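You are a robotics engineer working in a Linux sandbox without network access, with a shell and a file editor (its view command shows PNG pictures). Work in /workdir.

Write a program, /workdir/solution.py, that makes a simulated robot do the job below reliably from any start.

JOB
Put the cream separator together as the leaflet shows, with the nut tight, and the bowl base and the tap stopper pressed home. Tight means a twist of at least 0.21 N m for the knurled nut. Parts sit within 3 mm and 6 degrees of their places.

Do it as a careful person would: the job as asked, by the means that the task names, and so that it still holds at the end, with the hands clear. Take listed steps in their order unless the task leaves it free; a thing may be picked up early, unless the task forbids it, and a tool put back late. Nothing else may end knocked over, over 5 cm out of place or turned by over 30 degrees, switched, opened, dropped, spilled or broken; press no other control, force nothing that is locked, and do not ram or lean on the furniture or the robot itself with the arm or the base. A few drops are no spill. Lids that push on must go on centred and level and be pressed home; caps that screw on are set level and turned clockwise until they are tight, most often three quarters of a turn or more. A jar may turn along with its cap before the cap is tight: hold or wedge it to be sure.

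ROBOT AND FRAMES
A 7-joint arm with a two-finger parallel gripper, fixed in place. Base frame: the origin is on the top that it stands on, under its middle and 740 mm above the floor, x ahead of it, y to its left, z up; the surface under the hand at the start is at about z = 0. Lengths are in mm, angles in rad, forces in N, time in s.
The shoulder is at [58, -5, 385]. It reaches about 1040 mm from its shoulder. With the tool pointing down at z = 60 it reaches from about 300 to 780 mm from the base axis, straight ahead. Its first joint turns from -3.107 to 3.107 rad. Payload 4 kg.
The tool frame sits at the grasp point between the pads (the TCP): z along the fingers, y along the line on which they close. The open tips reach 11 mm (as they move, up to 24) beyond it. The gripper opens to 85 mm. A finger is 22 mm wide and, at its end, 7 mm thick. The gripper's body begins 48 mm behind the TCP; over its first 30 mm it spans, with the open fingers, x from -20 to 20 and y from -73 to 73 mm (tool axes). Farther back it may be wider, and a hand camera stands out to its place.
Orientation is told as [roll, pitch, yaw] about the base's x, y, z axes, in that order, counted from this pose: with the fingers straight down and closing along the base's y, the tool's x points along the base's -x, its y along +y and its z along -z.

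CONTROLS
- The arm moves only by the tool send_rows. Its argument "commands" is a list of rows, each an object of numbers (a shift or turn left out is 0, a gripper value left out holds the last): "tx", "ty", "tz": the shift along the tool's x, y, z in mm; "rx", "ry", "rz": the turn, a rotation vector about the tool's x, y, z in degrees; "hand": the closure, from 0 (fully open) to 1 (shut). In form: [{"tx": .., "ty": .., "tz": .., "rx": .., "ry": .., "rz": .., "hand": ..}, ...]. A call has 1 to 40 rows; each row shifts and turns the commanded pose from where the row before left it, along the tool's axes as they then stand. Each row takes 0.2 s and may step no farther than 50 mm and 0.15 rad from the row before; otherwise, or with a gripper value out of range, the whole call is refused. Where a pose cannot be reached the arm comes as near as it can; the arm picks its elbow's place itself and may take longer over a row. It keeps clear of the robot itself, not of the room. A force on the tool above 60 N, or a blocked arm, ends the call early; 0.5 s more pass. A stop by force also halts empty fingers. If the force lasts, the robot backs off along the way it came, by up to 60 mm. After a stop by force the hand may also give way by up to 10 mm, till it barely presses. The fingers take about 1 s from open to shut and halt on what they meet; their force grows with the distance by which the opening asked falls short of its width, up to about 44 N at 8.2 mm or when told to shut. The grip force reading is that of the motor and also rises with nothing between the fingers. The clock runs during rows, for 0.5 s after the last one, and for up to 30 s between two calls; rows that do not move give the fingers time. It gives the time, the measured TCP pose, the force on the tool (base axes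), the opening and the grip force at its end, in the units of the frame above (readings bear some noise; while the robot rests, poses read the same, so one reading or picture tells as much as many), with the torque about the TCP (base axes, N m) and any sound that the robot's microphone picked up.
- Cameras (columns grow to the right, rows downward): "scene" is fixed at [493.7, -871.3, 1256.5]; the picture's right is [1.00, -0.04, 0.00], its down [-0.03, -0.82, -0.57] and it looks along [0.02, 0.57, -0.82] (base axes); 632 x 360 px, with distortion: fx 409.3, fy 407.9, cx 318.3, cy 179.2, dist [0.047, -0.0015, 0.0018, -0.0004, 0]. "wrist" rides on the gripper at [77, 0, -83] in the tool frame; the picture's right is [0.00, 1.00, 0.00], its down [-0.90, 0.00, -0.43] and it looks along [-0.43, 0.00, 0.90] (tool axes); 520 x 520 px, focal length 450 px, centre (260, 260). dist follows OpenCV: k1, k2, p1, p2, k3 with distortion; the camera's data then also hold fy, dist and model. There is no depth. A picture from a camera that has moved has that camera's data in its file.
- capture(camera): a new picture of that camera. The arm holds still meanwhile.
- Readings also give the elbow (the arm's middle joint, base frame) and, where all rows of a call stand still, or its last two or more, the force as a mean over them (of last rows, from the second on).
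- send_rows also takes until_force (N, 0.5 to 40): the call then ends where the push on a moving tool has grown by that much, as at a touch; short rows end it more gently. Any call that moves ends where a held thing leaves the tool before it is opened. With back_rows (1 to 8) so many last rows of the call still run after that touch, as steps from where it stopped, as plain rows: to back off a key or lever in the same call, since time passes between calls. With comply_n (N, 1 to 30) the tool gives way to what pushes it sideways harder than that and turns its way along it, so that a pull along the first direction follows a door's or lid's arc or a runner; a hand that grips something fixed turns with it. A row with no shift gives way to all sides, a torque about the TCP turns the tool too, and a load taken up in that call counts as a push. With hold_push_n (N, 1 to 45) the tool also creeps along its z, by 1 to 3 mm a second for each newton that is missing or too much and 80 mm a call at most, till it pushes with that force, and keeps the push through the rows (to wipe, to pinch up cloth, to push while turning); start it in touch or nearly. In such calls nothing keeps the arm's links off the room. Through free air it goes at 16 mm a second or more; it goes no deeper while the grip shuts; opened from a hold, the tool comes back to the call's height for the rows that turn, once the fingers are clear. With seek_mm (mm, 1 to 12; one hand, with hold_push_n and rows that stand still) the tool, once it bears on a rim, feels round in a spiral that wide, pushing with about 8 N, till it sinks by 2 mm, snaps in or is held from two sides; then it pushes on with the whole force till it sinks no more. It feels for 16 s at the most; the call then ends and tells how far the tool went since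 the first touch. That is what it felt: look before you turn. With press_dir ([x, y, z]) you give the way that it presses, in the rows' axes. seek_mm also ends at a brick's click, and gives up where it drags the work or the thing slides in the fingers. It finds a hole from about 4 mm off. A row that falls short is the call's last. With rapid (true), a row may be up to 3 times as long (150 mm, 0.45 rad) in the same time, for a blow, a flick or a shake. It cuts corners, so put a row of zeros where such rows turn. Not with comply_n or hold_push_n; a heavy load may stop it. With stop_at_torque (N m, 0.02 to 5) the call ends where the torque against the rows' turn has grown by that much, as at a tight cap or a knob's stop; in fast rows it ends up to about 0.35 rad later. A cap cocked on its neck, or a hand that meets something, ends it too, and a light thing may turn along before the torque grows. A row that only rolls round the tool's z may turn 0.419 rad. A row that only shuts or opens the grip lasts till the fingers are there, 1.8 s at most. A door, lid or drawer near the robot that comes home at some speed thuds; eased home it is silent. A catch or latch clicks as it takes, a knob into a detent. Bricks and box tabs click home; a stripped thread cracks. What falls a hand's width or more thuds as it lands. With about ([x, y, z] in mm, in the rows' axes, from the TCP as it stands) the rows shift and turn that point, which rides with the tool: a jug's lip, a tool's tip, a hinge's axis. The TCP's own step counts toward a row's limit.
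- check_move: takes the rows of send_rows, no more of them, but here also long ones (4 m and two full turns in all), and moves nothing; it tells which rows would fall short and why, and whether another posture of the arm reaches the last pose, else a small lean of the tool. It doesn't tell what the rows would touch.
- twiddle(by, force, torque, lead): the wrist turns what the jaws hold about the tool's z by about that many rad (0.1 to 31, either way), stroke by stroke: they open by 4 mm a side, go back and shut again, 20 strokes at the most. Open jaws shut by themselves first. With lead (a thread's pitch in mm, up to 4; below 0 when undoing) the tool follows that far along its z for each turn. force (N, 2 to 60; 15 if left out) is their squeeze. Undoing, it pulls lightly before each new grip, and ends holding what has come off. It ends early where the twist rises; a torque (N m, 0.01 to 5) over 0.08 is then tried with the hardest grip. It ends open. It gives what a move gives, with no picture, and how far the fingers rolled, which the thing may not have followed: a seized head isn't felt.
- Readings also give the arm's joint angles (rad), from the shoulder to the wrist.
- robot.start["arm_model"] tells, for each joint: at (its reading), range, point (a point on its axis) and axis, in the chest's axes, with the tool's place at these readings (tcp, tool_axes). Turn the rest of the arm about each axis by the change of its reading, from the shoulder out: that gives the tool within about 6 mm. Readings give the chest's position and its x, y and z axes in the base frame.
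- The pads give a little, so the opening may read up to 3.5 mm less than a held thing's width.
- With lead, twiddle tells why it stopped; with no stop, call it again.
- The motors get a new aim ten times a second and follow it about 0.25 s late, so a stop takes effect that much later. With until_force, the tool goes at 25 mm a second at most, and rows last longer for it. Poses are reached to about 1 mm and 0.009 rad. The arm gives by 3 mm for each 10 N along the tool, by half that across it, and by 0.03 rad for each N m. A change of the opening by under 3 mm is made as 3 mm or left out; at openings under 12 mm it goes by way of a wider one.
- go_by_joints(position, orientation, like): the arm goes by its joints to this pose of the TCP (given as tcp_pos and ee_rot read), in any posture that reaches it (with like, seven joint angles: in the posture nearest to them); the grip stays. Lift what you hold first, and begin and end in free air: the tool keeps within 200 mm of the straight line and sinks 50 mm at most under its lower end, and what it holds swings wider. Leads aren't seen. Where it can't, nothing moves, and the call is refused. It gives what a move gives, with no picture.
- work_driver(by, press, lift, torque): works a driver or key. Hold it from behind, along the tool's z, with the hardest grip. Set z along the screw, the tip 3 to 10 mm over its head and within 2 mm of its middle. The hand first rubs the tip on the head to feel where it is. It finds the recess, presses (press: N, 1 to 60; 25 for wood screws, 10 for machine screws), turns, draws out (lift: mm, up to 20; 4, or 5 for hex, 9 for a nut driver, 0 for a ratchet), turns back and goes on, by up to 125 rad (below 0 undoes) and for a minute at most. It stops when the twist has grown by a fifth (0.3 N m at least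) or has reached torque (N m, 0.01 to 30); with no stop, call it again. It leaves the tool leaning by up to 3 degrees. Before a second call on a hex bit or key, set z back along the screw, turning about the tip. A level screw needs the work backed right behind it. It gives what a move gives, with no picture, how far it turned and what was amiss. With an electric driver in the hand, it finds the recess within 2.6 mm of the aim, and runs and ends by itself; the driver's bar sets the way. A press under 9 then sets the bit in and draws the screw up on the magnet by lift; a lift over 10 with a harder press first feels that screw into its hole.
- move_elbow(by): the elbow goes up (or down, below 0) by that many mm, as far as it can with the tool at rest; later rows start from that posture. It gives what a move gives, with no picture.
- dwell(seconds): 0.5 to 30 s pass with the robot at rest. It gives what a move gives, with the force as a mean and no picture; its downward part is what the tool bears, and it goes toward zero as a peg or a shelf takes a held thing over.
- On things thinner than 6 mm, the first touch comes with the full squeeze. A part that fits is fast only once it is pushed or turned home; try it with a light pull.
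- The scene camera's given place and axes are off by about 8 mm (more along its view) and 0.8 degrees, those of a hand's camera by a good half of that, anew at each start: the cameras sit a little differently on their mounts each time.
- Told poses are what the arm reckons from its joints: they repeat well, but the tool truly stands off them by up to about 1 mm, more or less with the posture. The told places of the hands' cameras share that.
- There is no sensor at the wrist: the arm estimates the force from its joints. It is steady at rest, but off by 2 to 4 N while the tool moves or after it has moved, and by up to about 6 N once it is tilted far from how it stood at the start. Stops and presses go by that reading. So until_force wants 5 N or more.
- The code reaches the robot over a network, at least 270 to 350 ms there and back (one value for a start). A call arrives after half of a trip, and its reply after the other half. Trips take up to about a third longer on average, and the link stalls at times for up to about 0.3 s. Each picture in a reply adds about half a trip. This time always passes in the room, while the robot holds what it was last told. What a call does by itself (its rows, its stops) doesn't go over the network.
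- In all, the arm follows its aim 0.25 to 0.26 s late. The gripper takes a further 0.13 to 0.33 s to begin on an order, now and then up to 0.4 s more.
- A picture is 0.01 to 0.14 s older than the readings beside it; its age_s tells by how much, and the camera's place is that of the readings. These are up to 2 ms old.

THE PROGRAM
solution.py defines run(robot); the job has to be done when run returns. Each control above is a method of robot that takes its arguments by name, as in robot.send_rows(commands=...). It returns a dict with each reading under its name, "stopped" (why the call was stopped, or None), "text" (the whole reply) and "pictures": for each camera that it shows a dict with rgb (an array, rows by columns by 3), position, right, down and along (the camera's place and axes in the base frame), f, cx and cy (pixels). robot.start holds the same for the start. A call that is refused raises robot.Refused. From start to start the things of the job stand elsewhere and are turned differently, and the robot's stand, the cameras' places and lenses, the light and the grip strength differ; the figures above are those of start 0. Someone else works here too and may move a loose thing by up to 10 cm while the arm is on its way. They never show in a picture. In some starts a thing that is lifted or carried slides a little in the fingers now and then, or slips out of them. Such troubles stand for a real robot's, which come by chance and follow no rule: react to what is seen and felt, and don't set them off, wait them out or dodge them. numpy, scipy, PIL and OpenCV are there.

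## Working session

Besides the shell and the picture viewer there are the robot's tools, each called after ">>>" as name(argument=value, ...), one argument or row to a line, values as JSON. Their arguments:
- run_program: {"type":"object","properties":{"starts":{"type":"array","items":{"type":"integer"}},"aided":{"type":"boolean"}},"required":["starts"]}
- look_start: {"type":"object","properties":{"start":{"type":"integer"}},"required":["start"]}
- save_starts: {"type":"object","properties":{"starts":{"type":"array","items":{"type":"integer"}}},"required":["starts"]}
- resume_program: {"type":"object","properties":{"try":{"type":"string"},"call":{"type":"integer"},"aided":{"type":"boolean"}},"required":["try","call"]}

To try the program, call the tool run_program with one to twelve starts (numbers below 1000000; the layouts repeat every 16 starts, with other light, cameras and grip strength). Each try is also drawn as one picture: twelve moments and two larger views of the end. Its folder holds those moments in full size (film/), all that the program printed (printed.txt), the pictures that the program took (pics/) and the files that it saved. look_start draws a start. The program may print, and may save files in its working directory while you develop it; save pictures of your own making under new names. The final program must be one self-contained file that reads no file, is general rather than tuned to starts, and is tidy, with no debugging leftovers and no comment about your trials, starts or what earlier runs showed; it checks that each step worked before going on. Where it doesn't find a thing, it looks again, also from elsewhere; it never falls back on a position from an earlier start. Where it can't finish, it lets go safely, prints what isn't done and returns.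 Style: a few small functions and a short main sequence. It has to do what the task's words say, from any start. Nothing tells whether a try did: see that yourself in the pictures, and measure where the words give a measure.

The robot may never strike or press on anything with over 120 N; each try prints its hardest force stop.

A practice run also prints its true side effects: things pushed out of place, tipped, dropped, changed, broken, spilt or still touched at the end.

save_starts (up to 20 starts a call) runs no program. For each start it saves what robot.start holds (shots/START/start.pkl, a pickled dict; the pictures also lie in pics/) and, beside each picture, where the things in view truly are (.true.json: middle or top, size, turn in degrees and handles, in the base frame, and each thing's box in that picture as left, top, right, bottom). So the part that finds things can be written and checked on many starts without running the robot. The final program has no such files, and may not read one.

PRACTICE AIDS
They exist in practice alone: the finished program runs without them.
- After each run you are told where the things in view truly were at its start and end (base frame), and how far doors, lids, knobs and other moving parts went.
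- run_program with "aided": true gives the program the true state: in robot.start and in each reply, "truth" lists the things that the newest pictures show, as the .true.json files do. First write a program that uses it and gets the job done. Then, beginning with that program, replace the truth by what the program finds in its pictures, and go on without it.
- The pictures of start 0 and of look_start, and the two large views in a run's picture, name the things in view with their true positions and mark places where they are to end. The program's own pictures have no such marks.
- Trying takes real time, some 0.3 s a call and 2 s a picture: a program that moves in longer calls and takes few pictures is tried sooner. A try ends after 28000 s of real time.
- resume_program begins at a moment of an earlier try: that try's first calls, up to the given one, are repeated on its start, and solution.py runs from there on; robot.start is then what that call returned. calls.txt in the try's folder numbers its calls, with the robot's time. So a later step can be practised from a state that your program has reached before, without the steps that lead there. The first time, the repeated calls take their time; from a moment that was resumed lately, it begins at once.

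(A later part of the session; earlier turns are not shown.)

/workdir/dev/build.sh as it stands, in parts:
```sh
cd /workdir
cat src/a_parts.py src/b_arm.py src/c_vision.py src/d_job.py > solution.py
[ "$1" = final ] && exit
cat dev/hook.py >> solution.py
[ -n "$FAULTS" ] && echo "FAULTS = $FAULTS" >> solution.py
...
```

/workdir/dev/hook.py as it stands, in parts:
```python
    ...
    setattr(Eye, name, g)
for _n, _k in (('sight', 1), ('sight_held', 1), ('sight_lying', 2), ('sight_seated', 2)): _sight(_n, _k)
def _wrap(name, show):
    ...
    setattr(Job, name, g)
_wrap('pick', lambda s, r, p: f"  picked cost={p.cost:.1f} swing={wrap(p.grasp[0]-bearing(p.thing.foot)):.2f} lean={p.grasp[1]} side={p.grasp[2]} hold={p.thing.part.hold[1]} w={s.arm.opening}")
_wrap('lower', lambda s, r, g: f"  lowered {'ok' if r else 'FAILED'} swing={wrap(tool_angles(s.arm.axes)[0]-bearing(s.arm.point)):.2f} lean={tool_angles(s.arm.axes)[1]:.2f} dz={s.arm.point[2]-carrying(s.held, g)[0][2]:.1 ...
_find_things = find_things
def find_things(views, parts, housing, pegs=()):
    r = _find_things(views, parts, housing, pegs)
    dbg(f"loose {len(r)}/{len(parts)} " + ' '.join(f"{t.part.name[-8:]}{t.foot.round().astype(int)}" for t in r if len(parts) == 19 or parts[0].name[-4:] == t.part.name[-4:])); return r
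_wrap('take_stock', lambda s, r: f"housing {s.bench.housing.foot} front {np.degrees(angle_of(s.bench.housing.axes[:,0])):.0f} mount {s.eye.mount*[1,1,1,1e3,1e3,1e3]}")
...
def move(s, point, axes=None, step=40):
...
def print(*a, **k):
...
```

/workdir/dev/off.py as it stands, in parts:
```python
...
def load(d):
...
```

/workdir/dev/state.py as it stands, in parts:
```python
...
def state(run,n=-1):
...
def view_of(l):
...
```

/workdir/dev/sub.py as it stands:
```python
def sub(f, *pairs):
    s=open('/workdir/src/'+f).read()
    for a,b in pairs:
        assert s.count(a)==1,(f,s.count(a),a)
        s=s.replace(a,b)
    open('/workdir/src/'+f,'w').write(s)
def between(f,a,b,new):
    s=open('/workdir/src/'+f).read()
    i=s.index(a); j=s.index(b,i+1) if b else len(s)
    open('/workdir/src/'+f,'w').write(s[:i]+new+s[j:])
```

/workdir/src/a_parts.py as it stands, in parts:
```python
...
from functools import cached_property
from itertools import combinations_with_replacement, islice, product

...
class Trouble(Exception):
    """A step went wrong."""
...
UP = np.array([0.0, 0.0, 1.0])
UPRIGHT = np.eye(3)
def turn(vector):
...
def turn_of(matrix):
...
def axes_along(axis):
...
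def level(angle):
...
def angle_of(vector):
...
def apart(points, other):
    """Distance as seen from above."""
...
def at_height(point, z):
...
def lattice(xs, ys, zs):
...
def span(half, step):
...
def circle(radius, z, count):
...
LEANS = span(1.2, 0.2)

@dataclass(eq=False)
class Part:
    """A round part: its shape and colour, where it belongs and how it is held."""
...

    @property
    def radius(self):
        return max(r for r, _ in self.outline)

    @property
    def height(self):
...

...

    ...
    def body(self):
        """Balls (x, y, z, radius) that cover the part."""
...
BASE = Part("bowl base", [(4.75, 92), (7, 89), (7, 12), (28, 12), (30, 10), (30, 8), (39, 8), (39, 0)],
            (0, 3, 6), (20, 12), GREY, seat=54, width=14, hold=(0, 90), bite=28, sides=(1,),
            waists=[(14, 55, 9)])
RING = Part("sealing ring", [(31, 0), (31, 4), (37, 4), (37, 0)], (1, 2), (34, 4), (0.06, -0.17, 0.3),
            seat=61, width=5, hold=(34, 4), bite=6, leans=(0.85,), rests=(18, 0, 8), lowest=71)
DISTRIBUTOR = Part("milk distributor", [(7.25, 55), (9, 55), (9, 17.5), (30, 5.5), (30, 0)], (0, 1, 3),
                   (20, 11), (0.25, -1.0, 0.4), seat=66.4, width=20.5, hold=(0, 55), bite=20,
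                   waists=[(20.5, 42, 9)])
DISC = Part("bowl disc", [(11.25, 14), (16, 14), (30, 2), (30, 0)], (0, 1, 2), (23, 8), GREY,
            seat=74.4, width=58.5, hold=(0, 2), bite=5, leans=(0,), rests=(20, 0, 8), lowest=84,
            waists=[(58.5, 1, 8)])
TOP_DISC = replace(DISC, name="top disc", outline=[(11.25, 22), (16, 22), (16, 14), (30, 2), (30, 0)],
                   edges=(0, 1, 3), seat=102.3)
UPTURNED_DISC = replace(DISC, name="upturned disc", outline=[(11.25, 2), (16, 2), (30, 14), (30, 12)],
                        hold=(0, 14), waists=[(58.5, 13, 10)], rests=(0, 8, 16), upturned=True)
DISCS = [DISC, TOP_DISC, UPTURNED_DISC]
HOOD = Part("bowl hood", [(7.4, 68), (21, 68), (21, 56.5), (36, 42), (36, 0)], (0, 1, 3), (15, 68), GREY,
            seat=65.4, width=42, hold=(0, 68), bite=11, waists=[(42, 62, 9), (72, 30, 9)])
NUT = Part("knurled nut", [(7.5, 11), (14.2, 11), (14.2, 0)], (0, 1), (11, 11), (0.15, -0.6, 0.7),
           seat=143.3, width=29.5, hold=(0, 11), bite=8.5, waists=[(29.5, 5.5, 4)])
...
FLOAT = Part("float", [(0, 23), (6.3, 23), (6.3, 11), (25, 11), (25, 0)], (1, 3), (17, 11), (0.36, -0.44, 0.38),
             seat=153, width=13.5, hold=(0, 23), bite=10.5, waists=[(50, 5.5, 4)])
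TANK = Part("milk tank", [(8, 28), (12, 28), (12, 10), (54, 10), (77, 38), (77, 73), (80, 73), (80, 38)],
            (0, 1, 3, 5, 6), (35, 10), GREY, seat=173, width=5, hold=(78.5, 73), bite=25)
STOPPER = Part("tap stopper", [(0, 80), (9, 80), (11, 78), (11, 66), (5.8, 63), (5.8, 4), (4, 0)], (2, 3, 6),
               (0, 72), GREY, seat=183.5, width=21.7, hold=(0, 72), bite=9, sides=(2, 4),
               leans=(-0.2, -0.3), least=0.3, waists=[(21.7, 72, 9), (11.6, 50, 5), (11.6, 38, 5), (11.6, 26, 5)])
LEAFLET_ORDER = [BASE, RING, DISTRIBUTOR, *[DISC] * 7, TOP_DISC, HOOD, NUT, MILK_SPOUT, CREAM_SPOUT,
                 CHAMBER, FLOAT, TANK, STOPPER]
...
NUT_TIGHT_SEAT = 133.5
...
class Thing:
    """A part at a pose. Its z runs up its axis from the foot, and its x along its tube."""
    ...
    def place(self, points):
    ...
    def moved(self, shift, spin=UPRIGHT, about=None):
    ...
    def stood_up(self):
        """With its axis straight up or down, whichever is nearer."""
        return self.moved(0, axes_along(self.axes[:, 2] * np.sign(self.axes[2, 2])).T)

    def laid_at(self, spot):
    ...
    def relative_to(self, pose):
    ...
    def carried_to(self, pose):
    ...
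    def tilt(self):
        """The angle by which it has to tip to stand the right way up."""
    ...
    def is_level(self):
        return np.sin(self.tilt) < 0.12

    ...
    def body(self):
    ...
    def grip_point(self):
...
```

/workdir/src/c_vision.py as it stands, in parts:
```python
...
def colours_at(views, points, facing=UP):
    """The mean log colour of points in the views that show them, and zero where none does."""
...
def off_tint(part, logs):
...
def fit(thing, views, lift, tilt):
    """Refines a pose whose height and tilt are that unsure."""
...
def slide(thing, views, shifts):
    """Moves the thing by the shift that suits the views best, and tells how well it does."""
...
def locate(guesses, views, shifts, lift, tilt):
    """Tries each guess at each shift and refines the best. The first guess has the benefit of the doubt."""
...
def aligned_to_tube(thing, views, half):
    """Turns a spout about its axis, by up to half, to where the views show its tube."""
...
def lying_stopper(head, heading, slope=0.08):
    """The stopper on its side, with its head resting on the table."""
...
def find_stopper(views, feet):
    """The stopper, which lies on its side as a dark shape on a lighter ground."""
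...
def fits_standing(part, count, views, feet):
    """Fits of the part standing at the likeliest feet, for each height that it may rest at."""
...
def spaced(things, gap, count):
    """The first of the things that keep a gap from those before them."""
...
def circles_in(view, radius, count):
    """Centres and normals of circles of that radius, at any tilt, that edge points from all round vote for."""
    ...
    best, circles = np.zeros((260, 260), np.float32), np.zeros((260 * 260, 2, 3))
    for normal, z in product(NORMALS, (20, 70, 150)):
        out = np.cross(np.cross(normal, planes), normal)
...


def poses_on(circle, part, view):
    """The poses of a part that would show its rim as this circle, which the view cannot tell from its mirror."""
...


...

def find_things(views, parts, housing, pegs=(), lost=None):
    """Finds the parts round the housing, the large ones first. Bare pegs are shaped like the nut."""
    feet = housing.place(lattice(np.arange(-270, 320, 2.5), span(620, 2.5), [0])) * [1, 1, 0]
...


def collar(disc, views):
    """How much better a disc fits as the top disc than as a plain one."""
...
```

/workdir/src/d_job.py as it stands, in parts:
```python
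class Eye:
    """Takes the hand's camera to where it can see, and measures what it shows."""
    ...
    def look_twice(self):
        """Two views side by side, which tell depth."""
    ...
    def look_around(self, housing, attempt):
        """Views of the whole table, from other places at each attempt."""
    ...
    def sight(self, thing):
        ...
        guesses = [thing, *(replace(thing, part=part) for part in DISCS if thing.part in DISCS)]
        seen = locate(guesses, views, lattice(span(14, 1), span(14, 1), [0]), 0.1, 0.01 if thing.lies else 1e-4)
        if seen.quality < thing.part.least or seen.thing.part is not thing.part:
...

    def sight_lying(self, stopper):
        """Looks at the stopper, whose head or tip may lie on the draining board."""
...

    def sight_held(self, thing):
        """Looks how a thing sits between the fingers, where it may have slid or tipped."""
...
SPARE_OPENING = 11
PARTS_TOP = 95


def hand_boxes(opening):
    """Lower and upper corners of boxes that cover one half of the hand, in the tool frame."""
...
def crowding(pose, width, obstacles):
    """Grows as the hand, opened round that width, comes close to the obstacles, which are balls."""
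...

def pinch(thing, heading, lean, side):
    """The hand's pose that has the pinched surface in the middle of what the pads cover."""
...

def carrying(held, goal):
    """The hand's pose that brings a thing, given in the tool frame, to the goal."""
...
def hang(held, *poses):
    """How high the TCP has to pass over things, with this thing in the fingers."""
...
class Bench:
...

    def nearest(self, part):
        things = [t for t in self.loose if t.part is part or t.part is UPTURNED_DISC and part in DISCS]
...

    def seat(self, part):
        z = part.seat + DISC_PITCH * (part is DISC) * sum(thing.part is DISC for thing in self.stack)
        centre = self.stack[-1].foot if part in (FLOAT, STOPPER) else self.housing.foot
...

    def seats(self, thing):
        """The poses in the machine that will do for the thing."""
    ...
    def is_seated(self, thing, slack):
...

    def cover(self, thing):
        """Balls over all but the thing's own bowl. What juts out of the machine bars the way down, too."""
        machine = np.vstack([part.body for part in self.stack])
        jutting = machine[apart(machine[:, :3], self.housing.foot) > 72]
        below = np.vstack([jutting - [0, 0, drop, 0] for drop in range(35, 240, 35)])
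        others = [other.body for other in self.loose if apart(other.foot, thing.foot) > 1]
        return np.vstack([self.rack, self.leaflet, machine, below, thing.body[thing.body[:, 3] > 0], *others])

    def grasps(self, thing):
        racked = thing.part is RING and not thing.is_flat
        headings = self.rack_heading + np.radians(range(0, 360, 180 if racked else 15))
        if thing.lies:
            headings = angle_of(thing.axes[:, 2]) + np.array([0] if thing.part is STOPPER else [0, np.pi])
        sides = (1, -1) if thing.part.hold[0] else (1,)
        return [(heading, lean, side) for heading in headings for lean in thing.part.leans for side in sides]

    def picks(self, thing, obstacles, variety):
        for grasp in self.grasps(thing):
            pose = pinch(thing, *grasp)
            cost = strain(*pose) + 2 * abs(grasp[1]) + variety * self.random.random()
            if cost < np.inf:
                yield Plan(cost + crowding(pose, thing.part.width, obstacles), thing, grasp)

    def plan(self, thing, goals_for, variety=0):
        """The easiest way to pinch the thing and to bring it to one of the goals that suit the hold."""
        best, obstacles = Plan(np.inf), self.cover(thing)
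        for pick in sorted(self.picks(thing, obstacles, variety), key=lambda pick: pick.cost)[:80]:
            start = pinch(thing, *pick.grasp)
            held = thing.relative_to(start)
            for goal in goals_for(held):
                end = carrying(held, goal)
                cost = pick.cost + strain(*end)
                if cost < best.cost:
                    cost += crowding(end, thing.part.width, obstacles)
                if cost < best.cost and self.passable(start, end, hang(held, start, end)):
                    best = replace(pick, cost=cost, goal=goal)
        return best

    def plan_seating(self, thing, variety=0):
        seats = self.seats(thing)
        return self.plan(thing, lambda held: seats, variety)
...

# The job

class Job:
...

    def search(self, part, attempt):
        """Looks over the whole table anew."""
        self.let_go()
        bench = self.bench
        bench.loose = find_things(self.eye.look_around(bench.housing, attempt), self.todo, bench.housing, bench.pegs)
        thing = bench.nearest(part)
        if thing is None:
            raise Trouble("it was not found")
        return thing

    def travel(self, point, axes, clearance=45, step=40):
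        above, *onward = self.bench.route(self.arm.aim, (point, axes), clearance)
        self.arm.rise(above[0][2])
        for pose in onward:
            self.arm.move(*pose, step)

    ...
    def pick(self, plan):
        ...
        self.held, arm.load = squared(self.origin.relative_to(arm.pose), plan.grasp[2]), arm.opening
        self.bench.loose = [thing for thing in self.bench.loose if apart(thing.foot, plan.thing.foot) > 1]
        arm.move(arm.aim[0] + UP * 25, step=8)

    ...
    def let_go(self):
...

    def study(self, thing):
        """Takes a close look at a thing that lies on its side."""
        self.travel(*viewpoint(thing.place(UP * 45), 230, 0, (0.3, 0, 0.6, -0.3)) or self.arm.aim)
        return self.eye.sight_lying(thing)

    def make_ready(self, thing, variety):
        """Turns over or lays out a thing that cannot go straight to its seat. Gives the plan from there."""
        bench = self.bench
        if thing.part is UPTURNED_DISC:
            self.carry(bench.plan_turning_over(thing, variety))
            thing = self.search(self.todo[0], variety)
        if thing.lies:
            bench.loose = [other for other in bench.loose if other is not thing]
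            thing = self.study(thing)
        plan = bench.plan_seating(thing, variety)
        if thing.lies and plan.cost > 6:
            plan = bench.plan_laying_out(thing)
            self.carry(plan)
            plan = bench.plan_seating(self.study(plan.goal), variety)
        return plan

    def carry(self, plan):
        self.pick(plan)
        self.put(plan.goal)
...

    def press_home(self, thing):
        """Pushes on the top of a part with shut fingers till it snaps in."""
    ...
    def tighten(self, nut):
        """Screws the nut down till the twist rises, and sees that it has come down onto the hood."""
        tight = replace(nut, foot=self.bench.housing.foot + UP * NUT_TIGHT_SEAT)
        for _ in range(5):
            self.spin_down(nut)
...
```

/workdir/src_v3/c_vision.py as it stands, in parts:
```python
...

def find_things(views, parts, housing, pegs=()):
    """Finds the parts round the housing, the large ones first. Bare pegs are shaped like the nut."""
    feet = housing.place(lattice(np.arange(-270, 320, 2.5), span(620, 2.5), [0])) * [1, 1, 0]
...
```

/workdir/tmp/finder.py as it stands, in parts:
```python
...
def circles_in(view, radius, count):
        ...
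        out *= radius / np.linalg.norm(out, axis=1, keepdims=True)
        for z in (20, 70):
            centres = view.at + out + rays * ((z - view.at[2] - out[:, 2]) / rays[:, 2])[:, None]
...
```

```bash
cd /workdir; cat > tmp/e.py <<'E'
import sys; sys.path.insert(0,'dev')
from sub import *
sub('a_parts.py',
("from itertools import combinations_with_replacement, islice, product","from itertools import combinations_with_replacement, product"),
('''        """With its axis straight up or down, whichever is nearer."""
        return self.moved(0, axes_along(self.axes[:, 2] * np.sign(self.axes[2, 2])).T)
''','''        return self.moved(0, axes_along(self.axes[:, 2]).T)
'''),
("return np.sin(self.tilt) < 0.12","return np.sin(self.tilt) < 0.2"))
between('c_vision.py','def poses_on','def collar','''def poses_on(ring, part, view):
    """The poses of a part that would show its rim as this circle, or as the one that looks the same."""
    centre, normal = ring
    back = (view.at - centre) / np.linalg.norm(view.at - centre)
    mirrored = 2 * (normal @ back) * back - normal
    heights = [z for r, z in part.outline if r == part.radius]
    for axis in (normal, -normal, mirrored, -mirrored):
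        if axis @ back > 0 or part not in (RING, *DISCS):
            yield Thing(part, centre - axis * (max(heights) if axis @ back > 0 else min(heights)), axes_along(axis))


def is_plausible(thing, views, known):
    """The thing has its colour there, and is neither sunk in the table nor in the place of another."""
    logs = colours_at(views, thing.place(circle(*thing.part.paint, 12)))
    return (np.median(off_tint(thing.part, logs)) < 1.2 and thing.bottom > -10
            and all(apart(thing.middle, other.middle) > 15 for other in known))


def fits_askew(forms, count, views, known):
    """Fits of a fallen part, which may rest at any height and tilt."""
    tries = []
    for view in views:
        for ring in circles_in(view, forms[0].radius, count + 10):
            for thing in (thing for part in forms for thing in poses_on(ring, part, view)):
                thing, _ = slide(thing, views, np.outer(span(0.12, 0.008), ring[0] - view.at))
                if is_plausible(thing, views, known):
                    tries.append(slide(thing, views, lattice(span(2, 1), span(2, 1), [0])))
    tries = [thing for thing, _ in sorted(tries, key=lambda result: -result[1])]
    return [fit(fit(thing, views, 5, 0.1).thing, views, 5, 0.1) for thing in spaced(tries, 3, 3 * count + 20)]


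def find_things(views, parts, housing, pegs=(), lost=None):
    """Finds the parts round the housing, the large ones first and a lost one last. Bare pegs look like the nut."""
    feet = housing.place(lattice(np.arange(-270, 320, 2.5), span(620, 2.5), [0])) * [1, 1, 0]
    feet = feet[(apart(feet, SHOULDER) > 160) & (apart(feet, housing.foot) > 75)]
    lost, *kinds = [DISC if part is TOP_DISC else part for part in (lost, *parts)]
    things = []
    for part in sorted(dict.fromkeys(kinds), key=lambda part: (part is lost, part is RING, -part.radius)):
        if part is STOPPER:
            things += find_stopper(views, feet[::2])
            continue
        forms, count = [part, UPTURNED_DISC] if part is DISC else [part], kinds.count(part)
        ranked = [(seen.quality, seen.thing) for form in forms for seen in fits_standing(form, count, views, feet)
                  if seen.quality > part.least]
        if part is lost:
            ranked += [(seen.quality - 0.06, seen.thing) for seen in fits_askew(forms, count, views, [housing, *things])
                       if seen.quality > 0.9 * part.least]
        found = [thing for _, thing in sorted(ranked, key=lambda pair: -pair[0])
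                 if part is not NUT or all(apart(thing.middle, peg) > 24 for peg in pegs)]
        for thing in spaced(found, 0.8 * part.radius, count):
            things.append(aligned_to_tube(thing, views, 3.3))
            feet = feet[apart(feet, thing.foot) > part.radius + 5]
    discs = [thing for thing in things if thing.part is DISC]
    if discs and TOP_DISC in parts:
        max(discs, key=lambda disc: collar(disc, views)).part = TOP_DISC
    return things


''')
sub('d_job.py',
("0.1, 0.01 if thing.lies else 1e-4)","0.1, 1e-4 if thing.is_level else 0.01)"))
between('d_job.py','    def sight_lying','    def sight_held','''    def sight_askew(self, thing):
        """Looks at a thing that lies or leans, to tell its height and tilt as well."""
        tilts = np.r_[[0 * UP], circle(0.08, 0, 6), circle(0.16, 0, 12)] @ thing.axes.T
        guesses = [thing.moved(0, turn(tilt), thing.grip_point) for tilt in tilts]
        seen = locate(guesses, self.look_twice(), lattice(span(16, 1), span(16, 1), [-4, 0, 4, 8]), 2, 0.04)
        if seen.quality < thing.part.least:
            raise Trouble("it is not where it was")
        return seen.thing

''')
sub('d_job.py',
('''def pinch(thing''','''def headroom(pose):
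    """How far the hand, but for its fingers, stays over the table."""
    return pose[0][2] + (hand_boxes(0)[2:] * pose[1][2]).min(1).sum(1).min()


def pinch(thing'''),
("PARTS_TOP = 95\n","PARTS_TOP = 95\nEASY = 6\n"))
between('d_job.py','    def nearest','    def seat(self, part):\n        z','''    def take(self, part):
        """Takes the next such thing off the list: one that has fallen, or else the nearest."""
        things = [t for t in self.loose if t.part is part or t.part is UPTURNED_DISC and part in DISCS]
        thing = min(things, key=lambda t: (t.tilt < 0.01, apart(t.foot, self.housing.foot)), default=None)
        self.loose = [other for other in self.loose if other is not thing]
        return thing

    def free_spots(self, thing):
        """Places on the table that other parts have left, or between them."""
        others, room = self.cover(thing)[:, :3], max(45, thing.part.radius + 10)
        spots = [(a + b) / 2 for a, b in combinations_with_replacement(self.spots, 2)]
        return [spot for spot in spots if apart(others, spot).min() > room] or [thing.foot]

''')
between('d_job.py','    def cover','# The job','''    def cover(self, thing):
        """Balls over all but the thing's own bowl. What juts out of the machine bars the way down, too."""
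        machine = np.vstack([part.body for part in self.stack])
        jutting = machine[apart(machine[:, :3], self.housing.foot) > 72]
        below = np.vstack([jutting - [0, 0, drop, 0] for drop in range(35, 240, 35)])
        tube = thing.body[thing.body[:, 3] > 0]
        return np.vstack([self.rack, self.leaflet, machine, below, tube, *(other.body for other in self.loose)])

    def grasps(self, thing):
        """Headings, leans and sides from which the pads meet the thing squarely."""
        racked = thing.part is RING and apart(thing.foot, self.pegs[-1]) < 25
        headings = self.rack_heading + np.radians(range(0, 360, 180 if racked else 15))
        if not thing.is_level:
            headings = angle_of(thing.axes[:, 2]) + np.array([0] if thing.part is STOPPER else [0, np.pi])
        return product(headings, thing.part.leans, (1, -1) if thing.part.hold[0] else (1,))

    def picks(self, thing, obstacles, variety):
        for grasp in self.grasps(thing):
            pose = pinch(thing, *grasp)
            cost = strain(*pose) + 2 * abs(grasp[1]) + variety * self.random.random()
            if cost < np.inf and headroom(pose) > 3:
                yield Plan(cost + crowding(pose, thing.part.width, obstacles), thing, grasp)

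    def plan(self, thing, holds, goals_for, variety):
        """The easiest way to pinch the thing and to bring it to one of the goals, each of which has a cost."""
        best, obstacles = Plan(np.inf), self.cover(thing)
        picks = [pick for hold in holds for pick in self.picks(replace(thing, part=hold), obstacles, variety)]
        for pick in sorted(picks, key=lambda pick: pick.cost):
            start = pinch(pick.thing, *pick.grasp)
            held = pick.thing.relative_to(start)
            for extra, goal in goals_for(held) if pick.cost < best.cost else ():
                end = carrying(held, goal)
                cost = pick.cost + extra + strain(*end)
                if cost < best.cost and headroom(end) > 8:
                    cost += crowding(end, held.part.width, obstacles)
                    if cost < best.cost and self.passable(start, end, hang(held, start, end)):
                        best = replace(pick, cost=cost, goal=goal)
        return best

    def plan_seating(self, thing, variety=0):
        seats = [(0, seat) for seat in self.seats(thing)]
        return self.plan(thing, [thing.part], lambda held: seats, variety)

    def plan_shifting(self, stopper, variety):
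        """A way to lay the stopper where the hand can easily take it by its head and stand it up."""
        places = [lying_stopper(spot + 30 * level(heading), heading)
                  for spot in self.free_spots(stopper) for heading in span(3, 0.4)]
        places = sorted(((3 * self.plan_seating(place).cost, place) for place in places), key=lambda pair: pair[0])
        return self.plan(stopper, STOPPER.other_holds, lambda held: places, variety)

    def plan_righting(self, thing, variety):
        """A way to let a fallen thing down on the table so that it settles on its foot."""
        spots = self.free_spots(thing)

        def goals_for(held):
            cost, goal = min((set_down(held, lean) for lean in LEANS), key=lambda pair: pair[0])
            for spot, heading in product(spots if cost < np.inf else (), span(3, 0.3)):
                yield cost, goal.moved(at_height(spot, 0), turn(UP * heading), 0 * UP)
        return self.plan(thing, thing.part.other_holds, goals_for, variety)


''')
sub('d_job.py',
('''@dataclass
class Plan''','''def set_down(held, lean):
    """The cost and the pose of a held thing that the leaning hand has brought as low as the table allows."""
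    goal = held.carried_to((0 * UP, tool_axes(0, lean))).laid_at(0 * UP)
    fall = max(0, 10 - headroom(carrying(held, goal)))
    cost = 8 * goal.tilt / goal.part.steady + fall / 8 if goal.tilt < goal.part.steady else np.inf
    return cost, goal.moved(UP * fall)


@dataclass
class Plan'''),
('''        self.bench.loose = [thing for thing in self.bench.loose if apart(thing.foot, plan.thing.foot) > 1]
''',''),
)
between('d_job.py','    def search','    def travel','''    def search(self, part, attempt):
        """Looks over the whole table anew. A nut that lies on its head slips down past the thread."""
        self.let_go()
        bench = self.bench
        views = self.eye.look_around(bench.housing, attempt)
        bench.loose = find_things(views, self.todo, bench.housing, bench.pegs, lost=part)
        thing = bench.take(part)
        if thing:
            return self.study(thing)
        nut = part is NUT and self.inspect(bench.tight_nut)
        if not nut:
            raise Trouble("it was not found")
        return nut.moved(0, FLIP, nut.middle)

''')
between('d_job.py','    def study','    def carry','''    def study(self, thing):
        """Takes a close look at a thing unless it stands upright."""
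        if not thing or thing.tilt < 0.01:
            return thing
        self.travel(*viewpoint(thing.middle, 230, 0, (0.3, 0, 0.6, -0.3)) or self.arm.aim)
        return self.eye.sight_askew(thing)

    def bring(self, thing, variety):
        """Carries a thing to its seat, after righting or shifting it on the table if it cannot go straight there."""
        for _ in range(3):
            if thing.tilt < 0.2 or thing.part is STOPPER:
                plan = self.bench.plan_seating(thing, variety)
                if thing.is_level or plan.cost < EASY + 2 * variety:
                    return self.carry(plan)
                plan = self.bench.plan_shifting(thing, variety)
                self.carry(plan)
                thing = self.study(plan.goal)
            else:
                self.carry(self.bench.plan_righting(thing, variety))
                thing = self.search(self.todo[0], variety)
        raise Trouble("it would not stay as it was set down")

''')
between('d_job.py','    def seat(self, part):\n        """Brings','    def press_home','''    def centre_ring(self, ring):
        """Pushes a ring that rides on the bowl base's boss off it, with fingers that open astride the spindle."""
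        arm, boss = self.arm, self.bench.stack[-1].place(UP * 12)
        ways = [tool_axes(angle_of(ring.foot - boss) + side * np.pi / 2, 0.7) for side in (1, -1)]
        axes = min(ways, key=lambda axes: strain(boss, axes))
        point = boss - axes @ [-11, 0, tip_reach(24)]
        self.travel(point, axes)
        arm.grip(22)
        arm.move(point + UP * 20)
        for opening in (34, 47):
            arm.send(point - UP * 6, step=10, until_force=6)
            arm.grip(opening)
        arm.grip(34)
        arm.rise(point[2] + 100)

    def seat(self, part):
        """Brings a part onto its seat. Till it is seen there, it is sought and taken anew."""
        self.arm.sounds, thing = "", None
        for attempt in range(8):
            try:
                if self.arm.is_wound:
                    self.arm.clear_off()
                if thing and part is RING and apart(thing.foot, self.bench.housing.foot) > 1 and attempt % 3:
                    self.centre_ring(thing)
                else:
                    thing = thing or not attempt and self.study(self.bench.take(part)) or self.search(part, attempt)
                    self.bring(thing, attempt)
            except Trouble as trouble:
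                print(f"{part.name}: {trouble}")
                self.let_go()
            thing = self.inspect(self.bench.seat(part))
            if thing and self.bench.is_seated(thing, slack=2 + 0.15 * attempt):
                self.bench.stack.append(thing)
                return thing
        raise Trouble(f"the {part.name} could not be put in")

''')
sub('d_job.py',
('''        tight = replace(nut, foot=self.bench.housing.foot + UP * NUT_TIGHT_SEAT)
''','''        tight = self.bench.tight_nut
'''),
('''    def seats(self, thing):''','''    @property
    def tight_nut(self):
        return Thing(NUT, self.housing.foot + UP * NUT_TIGHT_SEAT, UPRIGHT)

    def seats(self, thing):'''))
s=open('dev/hook.py').read()
s=s.replace("('sight_lying', 2)","('sight_askew', 2)").replace('''def find_things(views, parts, housing, pegs=()):
    r = _find_things(views, parts, housing, pegs)''','''def find_things(views, parts, housing, pegs=(), lost=None):
    r = _find_things(views, parts, housing, pegs, lost)''').replace('''{t.foot.round().astype(int)}"''','''{t.foot.round().astype(int)}{f'/{np.degrees(t.tilt):.0f}' if t.tilt > .003 else ''}"''')
s=s.replace('''hold={p.thing.part.hold[1]} w={s.arm.opening}")''','''hold={p.thing.part.hold[1]} w={s.arm.opening}" + (f" goal={p.goal.middle} tilt={p.goal.tilt:.2f} fall={p.goal.bottom:.0f}" if apart(p.goal.foot, s.bench.housing.foot) > 20 else ""))''').replace("lean={p.grasp[1]}","lean={p.grasp[1]:.2f}")
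open('dev/hook.py','w').write(s)
E
python3 tmp/e.py; bash dev/build.sh; (python3 tmp/a.py 0 > tmp/a0.txt 2>&1 &) ; python3 tmp/a.py 1 > tmp/a1.txt 2>&1 & sleep 570; cat tmp/a0.txt tmp/a1.txt | sed 's/np.float64//g; s/array//g'
```

```text
036_start24 115 bowl disc 180 63s 13/13 [('tap stopper', ([-250.,  -48.,    1.]), 85, (0.73)), ('upturned disc', ([-0.,  0.,  0.]), 180, (0.86))]
040_start32 29 sealing ring 33 55s 18/18 [('bowl disc', ([ 12., -17.,   5.]), 0, (0.69)), ('tap stopper', ([-221., -124.,  -14.]), 85, (0.22)), ('sealing ring', ([ 2., -1., -1.]), 31, (0.68))]
040_start35 62 bowl disc 55 61s 13/13 [('tap stopper', ([-272., -357.,  -70.]), 85, (0.16)), ('upturned disc', ([ -26., -422.,   73.]), 77, (0.67))]
040_start36 97 bowl disc 161 61s 14/14 [('tap stopper', ([-326., -239.,   -4.]), 85, (0.24)), ('upturned disc', ([ 0., -0.,  1.]), 158, (0.91))]
040_start36 128 bowl disc 180 62s 14/14 [('tap stopper', ([-443., -338.,    1.]), 85, (0.17)), ('upturned disc', ([-0., -1.,  2.]), 177, (0.95))]
040_start38 62 bowl disc 30 60s 13/13 [('tap stopper', ([438., 708., -20.]), 85, (0.25)), ('bowl disc', ([  2., -80.,   1.]), 29, (0.85)), ('bowl disc', ([0., 0., 1.]), 30, (0.82))]
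040_start41 45 milk distributor 112 59s 17/17 [('tap stopper', ([-559., -299.,  -11.]), 85, (0.44)), ('milk distributor', ([1., 1., 1.]), 112, (0.65))]
040_start45 108 bowl disc 134 62s 10/10 [('tap stopper', ([-108., -141.,  -10.]), 85, (0.24)), ('upturned disc', ([-0.,  1.,  0.]), 133, (0.53))]
036_start24 136 bowl disc 180 61s 13/13 [('tap stopper', ([-249.,  -50.,    1.]), 85, (0.43)), ('upturned disc', ([-0., -0.,  2.]), 177, (0.92))]
040_start32 41 sealing ring 33 53s 18/18 [('bowl disc', ([ 12., -17.,   5.]), 0, (0.65)), ('tap stopper', ([-213., -127.,  -14.]), 85, (0.21)), ('sealing ring', ([ 2., -1., -2.]), 31, (0.67))]
040_start36 84 bowl disc 161 59s 14/14 [('tap stopper', ([-340., -234.,   -4.]), 85, (0.3)), ('upturned disc', ([-0., -1., -1.]), 164, (0.93))]
040_start36 107 bowl disc 180 61s 14/14 [('tap stopper', ([-431., -348.,    1.]), 85, (0.22)), ('upturned disc', ([ 0., -1.,  2.]), 176, (0.94))]
040_start38 41 bowl disc 30 64s 15/15 [('tap stopper', ([-256.,  -92.,  -20.]), 85, (0.29)), ('bowl disc', ([0., 0., 1.]), 30, (0.73))]
040_start41 33 milk distributor 112 61s 17/17 [('tap stopper', ([-559., -299.,  -11.]), 85, (0.43)), ('milk distributor', ([ 1.,  0., -1.]), 112, (0.71))]
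040_start44 100 bowl disc 180 60s 12/12 [('tap stopper', ([-137., -244.,   -7.]), 85, (0.4)), ('upturned disc', ([1., 0., 2.]), 177, (0.94)), ('top disc', ([ 54., 101.,  19.]), 2, (0.94))]
040_start45 88 bowl disc 134 66s 13/13 [('tap stopper', ([-110., -147.,  -10.]), 85, (0.45)), ('upturned disc', ([717., 366., 125.]), 79, (0.58))]
```

```bash
cd /workdir; cat > tmp/e.py <<'E'
import sys; sys.path.insert(0,'dev')
from sub import *
sub('c_vision.py',("(20, 70, 150)","(20, 70)"),("and thing.bottom > -10\n","and -10 < thing.bottom < 45\n"),
("and is neither sunk in the table nor in the place of another","rests on or near the table, and is not in the place of another"))
E
python3 tmp/e.py
cat > tmp/b.py <<'E'
exec(open('/workdir/dev/state.py').read())
for d in sorted(glob.glob('runs/04[01]*')+glob.glob('runs/036*'))[int(sys.argv[1])::2]:
    L=pickle.load(open(d+'/log.pkl','rb')); I=[i for i,l in enumerate(L) if l.get('kind')=='sight_lying']
    for i in I[::2]:
        V=[]
        for l in L[i:i+2]:
            l['pic']['rgb']=cv2.imdecode(l['pic']['rgb'],1); V.append(view_of(l))
        e=Eye.__new__(Eye); e.look_twice=lambda:V
        g=Thing(STOPPER,*l['guess']); old=Thing(STOPPER,*l['seen'])
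        try: t=e.sight_askew(g)
        except Trouble: print(d,i,'FAIL',l['q']); continue
        T=[x for x in (l['truth'] or []) if x['name']=='tap stopper']
        print(d[5:],i,'d',(t.grip_point-old.grip_point).round(1),'turn',np.degrees(turn_of(t.axes@old.axes.T)).round(1),'z',old.grip_point[2].round(1),'q',round(l['q'],2),round(fit(t,V,2,.04).quality,2), (t.middle-T[0]['centre']).round(1) if T else '',(old.middle-T[0]['centre']).round(1) if T else '',flush=True)
E
python3 tmp/b.py 0 > tmp/a0.txt 2>&1 & python3 tmp/b.py 1 > tmp/a1.txt 2>&1; wait; cat tmp/a0.txt tmp/a1.txt
```

```text
036_start23 95 d [-0.  -0.1  1.7] turn [-1.1 -0.5 -0.1] z 19.4 q 0.55 0.56 [-0.4 -0.5  0.9] [-0.4 -0.3 -0.1]
036_start25 127 d [ 0.  -0.   0.1] turn [ 0.1  0.3 -0. ] z 11.0 q 0.71 0.69 [-0.6  0.1 -0.6] [-0.6  0.1 -0.5]
036_start25 150 d [-0.1  0.  -0.3] turn [-0.3 -0.   0.1] z 10.9 q 0.69 0.68 [-0.8  0.7 -0.8] [-0.8  0.7 -0.7]
036_start25 173 d [ 0.   0.  -0.4] turn [-0.1 -0.1 -0.1] z 10.7 q 0.67 0.67 [-0.5  0.6 -0.9] [-0.5  0.6 -0.5]
036_start25 196 d [-0.  -0.  -0.4] turn [-0.1  0.1  0. ] z 10.7 q 0.68 0.66 [-0.3 -0.1 -0.8] [-0.3 -0.1 -0.5]
036_start25 219 d [-0.   0.1 -0.5] turn [-0.5 -0.   0. ] z 10.9 q 0.66 0.65 [-0.4  0.6 -0.9] [-0.4  0.5 -0.7]
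036_start25 242 d [ 0.  -0.   0.2] turn [ 0.2  0.  -0. ] z 11.0 q 0.67 0.67 [-0.8 -0.2 -0.5] [-0.9 -0.2 -0.6]
036_start25 265 d [-0.8  1.3 -2.4] turn [-11.2  -1.8   3.4] z 11.1 q 0.32 0.35 [-1.9 -9.1 -8.2] [ 0.6 -9.3  0.4]
036_start27 94 d [ 0.  -0.   1.4] turn [0.2 1.2 0. ] z 11.3 q 0.68 0.69 [ 0.3 -0.3  1.2] [ 0.3 -0.3  0.5]
036_start30 94 d [0.  0.1 1.4] turn [ 1.6  0.1 -0.1] z 11.3 q 0.61 0.65 [-0.8  0.3  2. ] [-0.8  0.2  1.5]
036_start30 98 d [ 0.  -0.   0.2] turn [-0.1 -0.   0. ] z 11.0 q 0.67 0.66 [-0.5  0.3 -0. ] [-0.5  0.3 -0.2]
041_start48 96 d [ 0.  -0.   0.2] turn [-0.1  0.   0. ] z 11.1 q 0.7 0.7  
041_start50 108 d [0.1 0.  0.4] turn [-0.1 -0.2  0. ] z 11.2 q 0.69 0.69  
041_start52 133 d [-0.1  0.   0.4] turn [0.2 0.3 0. ] z 11.1 q 0.65 0.62  
041_start56 107 d [0.1 0.  1.1] turn [-0.4 -0.6  0.1] z 11.1 q 0.66 0.67  
041_start58 95 d [-0.  -0.1  0.7] turn [ 0.7 -0.6 -0.1] z 11.0 q 0.65 0.66  
036_start20 96 d [-0.1  0.   0.8] turn [0.3 0.8 0. ] z 11.2 q 0.68 0.68 [-0.6 -1.6  0.1] [-0.6 -1.6 -0.2]
036_start22 112 d [ 0.  -0.1  0.6] turn [-0.3  0.1  0. ] z 11.3 q 0.72 0.7 [0.5 1.1 0.4] [0.5 1.3 0. ]
036_start26 122 d [-0.  -0.  -0.6] turn [-0.1  0.1 -0. ] z 10.9 q 0.6 0.6 [ 0.   1.6 -0.5] [ 0.1  1.6 -0.1]
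036_start31 119 d [ 0.1 -0.2  1.2] turn [ 1.6  0.4 -0.1] z 11.1 q 0.71 0.71 [0.5 0.1 0.2] [ 0.4  0.3 -0. ]
036_start31 125 d [0.1 0.  1.8] turn [ 1.  -0.4 -0. ] z 11.0 q 0.66 0.65 [-0.4 -0.5  0.9] [-0.4 -0.6 -0.3]
036_start31 148 d [0.1 0.1 2. ] turn [ 1.  -0.4 -0. ] z 11.0 q 0.67 0.68 [-0.5 -0.3  1.2] [-0.6 -0.4 -0.2]
036_start31 171 d [0.1 0.  1.9] turn [ 1.  -0.4 -0. ] z 11.0 q 0.66 0.66 [-0.7 -0.4  1. ] [-0.8 -0.5 -0.3]
036_start31 194 d [0.1 0.  2. ] turn [ 1.2 -0.2 -0. ] z 11.0 q 0.66 0.66 [-0.6 -0.1  1.2] [-0.7 -0.2 -0.2]
036_start31 217 d [0.1 0.  1.9] turn [ 0.9 -0.4 -0. ] z 11.0 q 0.68 0.67 [-1.  -0.1  1.1] [-1.  -0.2 -0.2]
036_start31 240 d [0.  0.  0.8] turn [ 0.4 -0.2 -0. ] z 11.1 q 0.65 0.65 [-0.5 -0.4  0.4] [-0.5 -0.4 -0.2]
036_start31 263 d [-0.  0.  0.] turn [-0.  0.  0.] z 11.0 q 0.66 0.66 [-0.4 -0.5 -0.4] [-0.4 -0.5 -0.4]
041_start49 100 d [ 0.  -0.3  0.7] turn [-0.1 -0.3 -0.1] z 11.1 q 0.51 0.52  
041_start51 107 d [ 0.9 -0.3  1.3] turn [-0.7  3.6  1.3] z 10.7 q 0.62 0.68  
041_start53 110 d [-0.  -0.   0.3] turn [-0.1  0.1 -0. ] z 11.1 q 0.69 0.69  
041_start53 114 d [ 0. -0.  0.] turn [ 0.  0. -0.] z 11.0 q 0.7 0.7  
041_start55 107 d [-0.  -0.  -0.5] turn [ 0.4  0.2 -0. ] z 18.9 q 0.62 0.61  
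041_start57 109 d [ 0.1 -0.1  0.8] turn [ 0.9  0.  -0.1] z 11.3 q 0.66 0.67  
041_start57 132 d [ 0.  -0.1  0.7] turn [ 0.7  0.1 -0. ] z 11.3 q 0.68 0.67  
041_start57 155 d [ 0.1 -0.   0.4] turn [ 0.5  0.  -0.1] z 11.1 q 0.7 0.69  
041_start57 178 d [ 0.1 -0.2  1.7] turn [ 1.8  0.  -0.1] z 11.4 q 0.66 0.69  
041_start57 182 d [0.1 0.1 2.7] turn [ 1.3 -0.7 -0. ] z 11.1 q 0.64 0.64  
041_start59 100 d [-0.   0.  -0.5] turn [-0.3 -0.6 -0. ] z 11.2 q 0.7 0.69  
```

```bash
cd /workdir; cat > tmp/e.py <<'E'
import sys; sys.path.insert(0,'dev')
from sub import *
between('d_job.py','    def sight_askew','    def sight_held','''    def sight_askew(self, thing):
        """Looks at a thing that lies or leans. The stopper's head rests either on the table or on the board."""
        heights, lift = ([0, 8], 0.3) if thing.part is STOPPER else ([-4, 0, 4], 2)
        tilts = np.r_[[0 * UP], circle(0.07, 0, 8), circle(0.15, 0, 12)] @ thing.axes.T
        guesses = [thing.moved(0, turn(tilt), thing.grip_point) for tilt in tilts]
        seen = locate(guesses, self.look_twice(), lattice(span(16, 1), span(16, 1), heights), lift, 0.03)
        if seen.quality < thing.part.least:
            raise Trouble("it is not where it was")
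        return seen.thing

''')
E
python3 tmp/e.py
python3 tmp/b.py 0 > tmp/a0.txt 2>&1 & python3 tmp/b.py 1 > tmp/a1.txt 2>&1; wait; cat tmp/a0.txt tmp/a1.txt | cut -c1-100 | grep -v "start25\|start31"
cat > tmp/c.py <<'E'
exec(open('/workdir/dev/state.py').read())
np.set_printoptions(precision=1,suppress=True)
def show(name,p,t0):
    if p.thing is None: print(name,'NONE'); return
    e=carrying(p.thing.relative_to(pinch(p.thing,*p.grasp)),p.goal)
    print(f"{name:28s} {time.time()-t0:.0f}s cost {p.cost:.1f} hold {p.thing.part.hold[1]} lean {p.grasp[1]:.2f}->{tool_angles(e[1])[1]:.2f} roll {tool_angles(e[1])[2]:.2f} tilt {p.goal.tilt:.2f}/{p.thing.part.steady:.2f} fall {p.goal.bottom:.0f} at {p.goal.middle}",flush=True)
run=sys.argv[1]
S=sorted(pickle.load(open(f'runs/{run}/states.pkl','rb')))
for k,part in enumerate(LEAFLET_ORDER):
    if part is DISC and k>3 or part is TOP_DISC: continue
    b,m,todo=state(run,k); t=b.take(part)
    if part is STOPPER:
        t0=time.time(); show('stopper seat',b.plan_seating(t),t0); t0=time.time(); p=b.plan_shifting(t,0); show('stopper shift',p,t0); show('then',b.plan_seating(p.goal),t0); continue
    spot=b.free_spots(t)[0]
    for tilt in {BASE:[1.9],RING:[0.5],DISTRIBUTOR:[1.95],DISC:[.5,2.3,np.pi],HOOD:[1.57,np.pi],NUT:[1.57,np.pi],FLOAT:[2.2],TANK:[2.1,np.pi]}.get(part,[np.pi]):
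        u=Thing(part,0*UP,turn(level(1.0*k)*tilt)) if not (part is DISC and tilt>2) else Thing(UPTURNED_DISC,0*UP,turn(level(1.0*k)*(np.pi-tilt)))
        u=u.laid_at(spot); t0=time.time(); show(f'{part.name} {tilt:.2f}',b.plan_righting(u,0),t0)
    if part is NUT:
        u=b.tight_nut; u=u.moved(0,FLIP,u.middle); t0=time.time(); show('nut on spindle',b.plan_righting(u,0),t0)
E
python3 tmp/c.py 041_start57 > tmp/a0.txt 2>&1 & python3 tmp/c.py 041_start53 > tmp/a1.txt 2>&1; wait; cat tmp/a0.txt tmp/a1.txt
```

```text
036_start23 95 d [ 0.  0. -0.] turn [0. 0. 0.] z 19.4 q 0.55 0.57 [-0.4 -0.3 -0.1] [-0.4 -0.3 -0.1]
036_start27 94 d [-0.   0.  -0.1] turn [-0.2 -0.1  0. ] z 11.3 q 0.68 0.68 [ 0.3 -0.3  0.6] [ 0.3 -0
036_start30 94 d [0. 0. 0.] turn [ 0.1  0.1 -0. ] z 11.3 q 0.61 0.66 [-0.8  0.3  1.4] [-0.8  0.2  1.
036_start30 98 d [-0. -0. -0.] turn [ 0.  0. -0.] z 11.0 q 0.67 0.66 [-0.5  0.3 -0.2] [-0.5  0.3 -0.
041_start48 96 d [-0.  0. -0.] turn [ 0. -0. -0.] z 11.1 q 0.7 0.7  
041_start50 108 d [-0.  0. -0.] turn [0. 0. 0.] z 11.2 q 0.69 0.69  
041_start52 133 d [-0. -0.  0.] turn [0.1 0.  0. ] z 11.1 q 0.65 0.62  
041_start56 107 d [-0. -0. -0.] turn [ 0.  0. -0.] z 11.1 q 0.66 0.67  
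041_start58 95 d [ 0.  0. -0.] turn [-0.  0.  0.] z 11.0 q 0.65 0.66  
036_start20 96 d [-0. -0.  0.] turn [0.1 0.1 0. ] z 11.2 q 0.68 0.68 [-0.6 -1.6 -0.2] [-0.6 -1.6 -0.
036_start22 112 d [ 0. -0.  0.] turn [-0.  0.  0.] z 11.3 q 0.72 0.7 [0.5 1.3 0. ] [0.5 1.3 0. ]
036_start26 122 d [ 0.  0. -0.] turn [-0.  0. -0.] z 10.9 q 0.6 0.61 [ 0.1  1.6 -0.1] [ 0.1  1.6 -0.
041_start49 100 d [-0.  0. -0.] turn [0. 0. 0.] z 11.1 q 0.51 0.51  
041_start51 107 d [ 0.8 -0.   0.5] turn [-0.8  4.1  1.5] z 10.7 q 0.62 0.68  
041_start53 110 d [ 0. -0.  0.] turn [-0.  0.  0.] z 11.1 q 0.69 0.68  
041_start53 114 d [-0. -0. -0.] turn [ 0.  0. -0.] z 11.0 q 0.7 0.7  
041_start55 107 d [ 0.  0. -0.] turn [0. 0. 0.] z 18.9 q 0.62 0.62  
041_start57 109 d [ 0. -0.  0.] turn [ 0.1  0.  -0. ] z 11.3 q 0.66 0.66  
041_start57 132 d [-0.  0.  0.] turn [0. 0. 0.] z 11.3 q 0.68 0.65  
041_start57 155 d [-0. -0.  0.] turn [0. 0. 0.] z 11.1 q 0.7 0.68  
041_start57 178 d [-0.  0.  0.] turn [ 0.1  0.  -0. ] z 11.4 q 0.66 0.65  
041_start57 182 d [ 0.  0. -0.] turn [-0.  0. -0.] z 11.1 q 0.64 0.64  
041_start59 100 d [ 0.  -0.   0.1] turn [-0.3  0.3  0. ] z 11.2 q 0.7 0.69  
bowl base 1.90 NONE
sealing ring 0.50            0s cost 0.9 hold 4 lean -0.00->0.60 roll 0.00 tilt 0.10/1.28 fall 0 at [746.8 147.9   5.7]
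milk distributor 1.95        0s cost 8.2 hold 42 lean -0.00->1.20 roll 0.00 tilt 0.75/0.87 fall 0 at [684.8 -29.8  40.5]
bowl disc 0.50               0s cost 9.6 hold 1 lean -0.20->0.20 roll -0.00 tilt 0.10/1.18 fall -0 at [684.8 -29.8   9.9]
bowl disc 2.30               0s cost 16.3 hold 13 lean -0.20->1.20 roll -0.00 tilt 0.90/1.07 fall 4 at [684.8 -29.8  31.8]
bowl disc 3.14               0s cost 128.4 hold 13 lean 1.00->-1.20 roll 0.00 tilt 0.94/1.07 fall 53 at [684.8 -29.8  81.1]
bowl hood 1.57               0s cost 10.9 hold 62 lean -0.20->-1.20 roll -0.00 tilt 0.57/0.71 fall -0 at [684.8 -29.8  48. ]
bowl hood 3.14 NONE
knurled nut 1.57             0s cost 6.5 hold 5.5 lean 0.20->-0.80 roll 0.00 tilt 0.57/1.02 fall 7 at [684.8 -29.8  19.1]
knurled nut 3.14             1s cost 84.3 hold 5.5 lean 1.00->-1.20 roll 0.00 tilt 0.94/1.02 fall 63 at [684.8 -29.8  77.3]
nut on spindle               1s cost 11.8 hold 5.5 lean -1.20->1.00 roll -0.00 tilt 0.94/1.02 fall 1 at [826.7 105.5  15.3]
milk spout 3.14              1s cost 10.2 hold 41.5 lean 1.00->-1.20 roll 0.00 tilt 0.94/1.00 fall 0 at [649.   84.5  87.4]
cream spout 3.14             0s cost 11.4 hold 45 lean 1.00->-1.20 roll -0.00 tilt 0.94/0.99 fall 10 at [649.   84.5  64.9]
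float chamber 3.14           0s cost 11.2 hold 37 lean 1.00->-1.20 roll -0.00 tilt 0.94/1.06 fall 14 at [750.1 159.4  67.2]
float 2.20                   1s cost 4.9 hold 5.5 lean -0.80->1.00 roll 0.00 tilt 0.40/1.04 fall 0 at [744.7 253.3  20.3]
milk tank 2.10 NONE
milk tank 3.14 NONE
stopper seat NONE
stopper shift                6s cost 6.4 hold 26 lean -0.00->-0.00 roll 0.00 tilt 1.49/0.19 fall -0 at [670.6 199.9   8.4]
then                         7s cost 2.0 hold 72 lean -0.30->1.19 roll 0.00 tilt 0.00/0.19 fall 184 at [512.9  47.5 223.8]
bowl base 1.90               0s cost 3.6 hold 55 lean -0.60->1.20 roll 0.00 tilt 0.10/0.93 fall 0 at [788.2  57.8  49.7]
sealing ring 0.50            0s cost 0.7 hold 4 lean -0.00->0.60 roll 0.00 tilt 0.10/1.28 fall 0 at [729.2  34.8   5.7]
milk distributor 1.95        0s cost 8.1 hold 42 lean -0.00->1.20 roll 0.00 tilt 0.75/0.87 fall 0 at [729.2  34.8  40.5]
bowl disc 0.50               0s cost 9.6 hold 1 lean -0.20->0.20 roll -0.00 tilt 0.10/1.18 fall -0 at [724.5   1.3   9.9]
bowl disc 2.30               0s cost 13.1 hold 13 lean -0.40->1.20 roll -0.00 tilt 0.70/1.07 fall 8 at [729.2  34.8  32.3]
bowl disc 3.14               0s cost 123.3 hold 13 lean 1.00->-1.20 roll -0.00 tilt 0.94/1.07 fall 53 at [665.6 -21.7  81.1]
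bowl hood 1.57               0s cost 8.0 hold 62 lean 0.60->-1.00 roll 0.00 tilt 0.03/0.71 fall -0 at [647.5  51.7  35.1]
bowl hood 3.14 NONE
knurled nut 1.57             1s cost 4.3 hold 5.5 lean -0.40->1.00 roll -0.00 tilt 0.17/1.02 fall 3 at [729.2  34.8  11. ]
knurled nut 3.14             0s cost 78.0 hold 5.5 lean 1.00->-1.20 roll -0.00 tilt 0.94/1.02 fall 63 at [647.5  51.7  77.3]
nut on spindle               1s cost 11.4 hold 5.5 lean -1.20->1.00 roll 0.00 tilt 0.94/1.02 fall 1 at [729.2  34.8  15.3]
milk spout 3.14              1s cost 9.9 hold 41.5 lean 1.00->-1.20 roll -0.00 tilt 0.94/1.00 fall 0 at [665.6 -21.7  90.4]
cream spout 3.14             1s cost 11.3 hold 45 lean 1.00->-1.20 roll -0.00 tilt 0.94/0.99 fall 10 at [665.6 -21.7  64.9]
float chamber 3.14           1s cost 11.4 hold 37 lean 1.00->-1.20 roll 0.00 tilt 0.94/1.06 fall 14 at [665.6 -21.7  67.2]
float 2.20                   1s cost 5.2 hold 5.5 lean -0.80->1.00 roll 0.00 tilt 0.40/1.04 fall 0 at [788.2  57.8  20.3]
milk tank 2.10               1s cost 9.1 hold 73 lean -0.00->-1.20 roll 0.00 tilt 0.90/0.93 fall -0 at [ 228.9 -168.    61.7]
milk tank 3.14 NONE
stopper seat                 0s cost 10.7 hold 72 lean -0.30->1.19 roll -0.00 tilt 0.00/0.19 fall 183 at [513.5  46.1 223.4]
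stopper shift                7s cost 7.2 hold 26 lean -0.00->-0.00 roll -0.00 tilt 1.49/0.19 fall -0 at [375.2 -64.5   8.4]
then                         7s cost 1.9 hold 72 lean -0.30->1.19 roll -0.00 tilt 0.00/0.19 fall 183 at [513.5  46.1 223.4]
```

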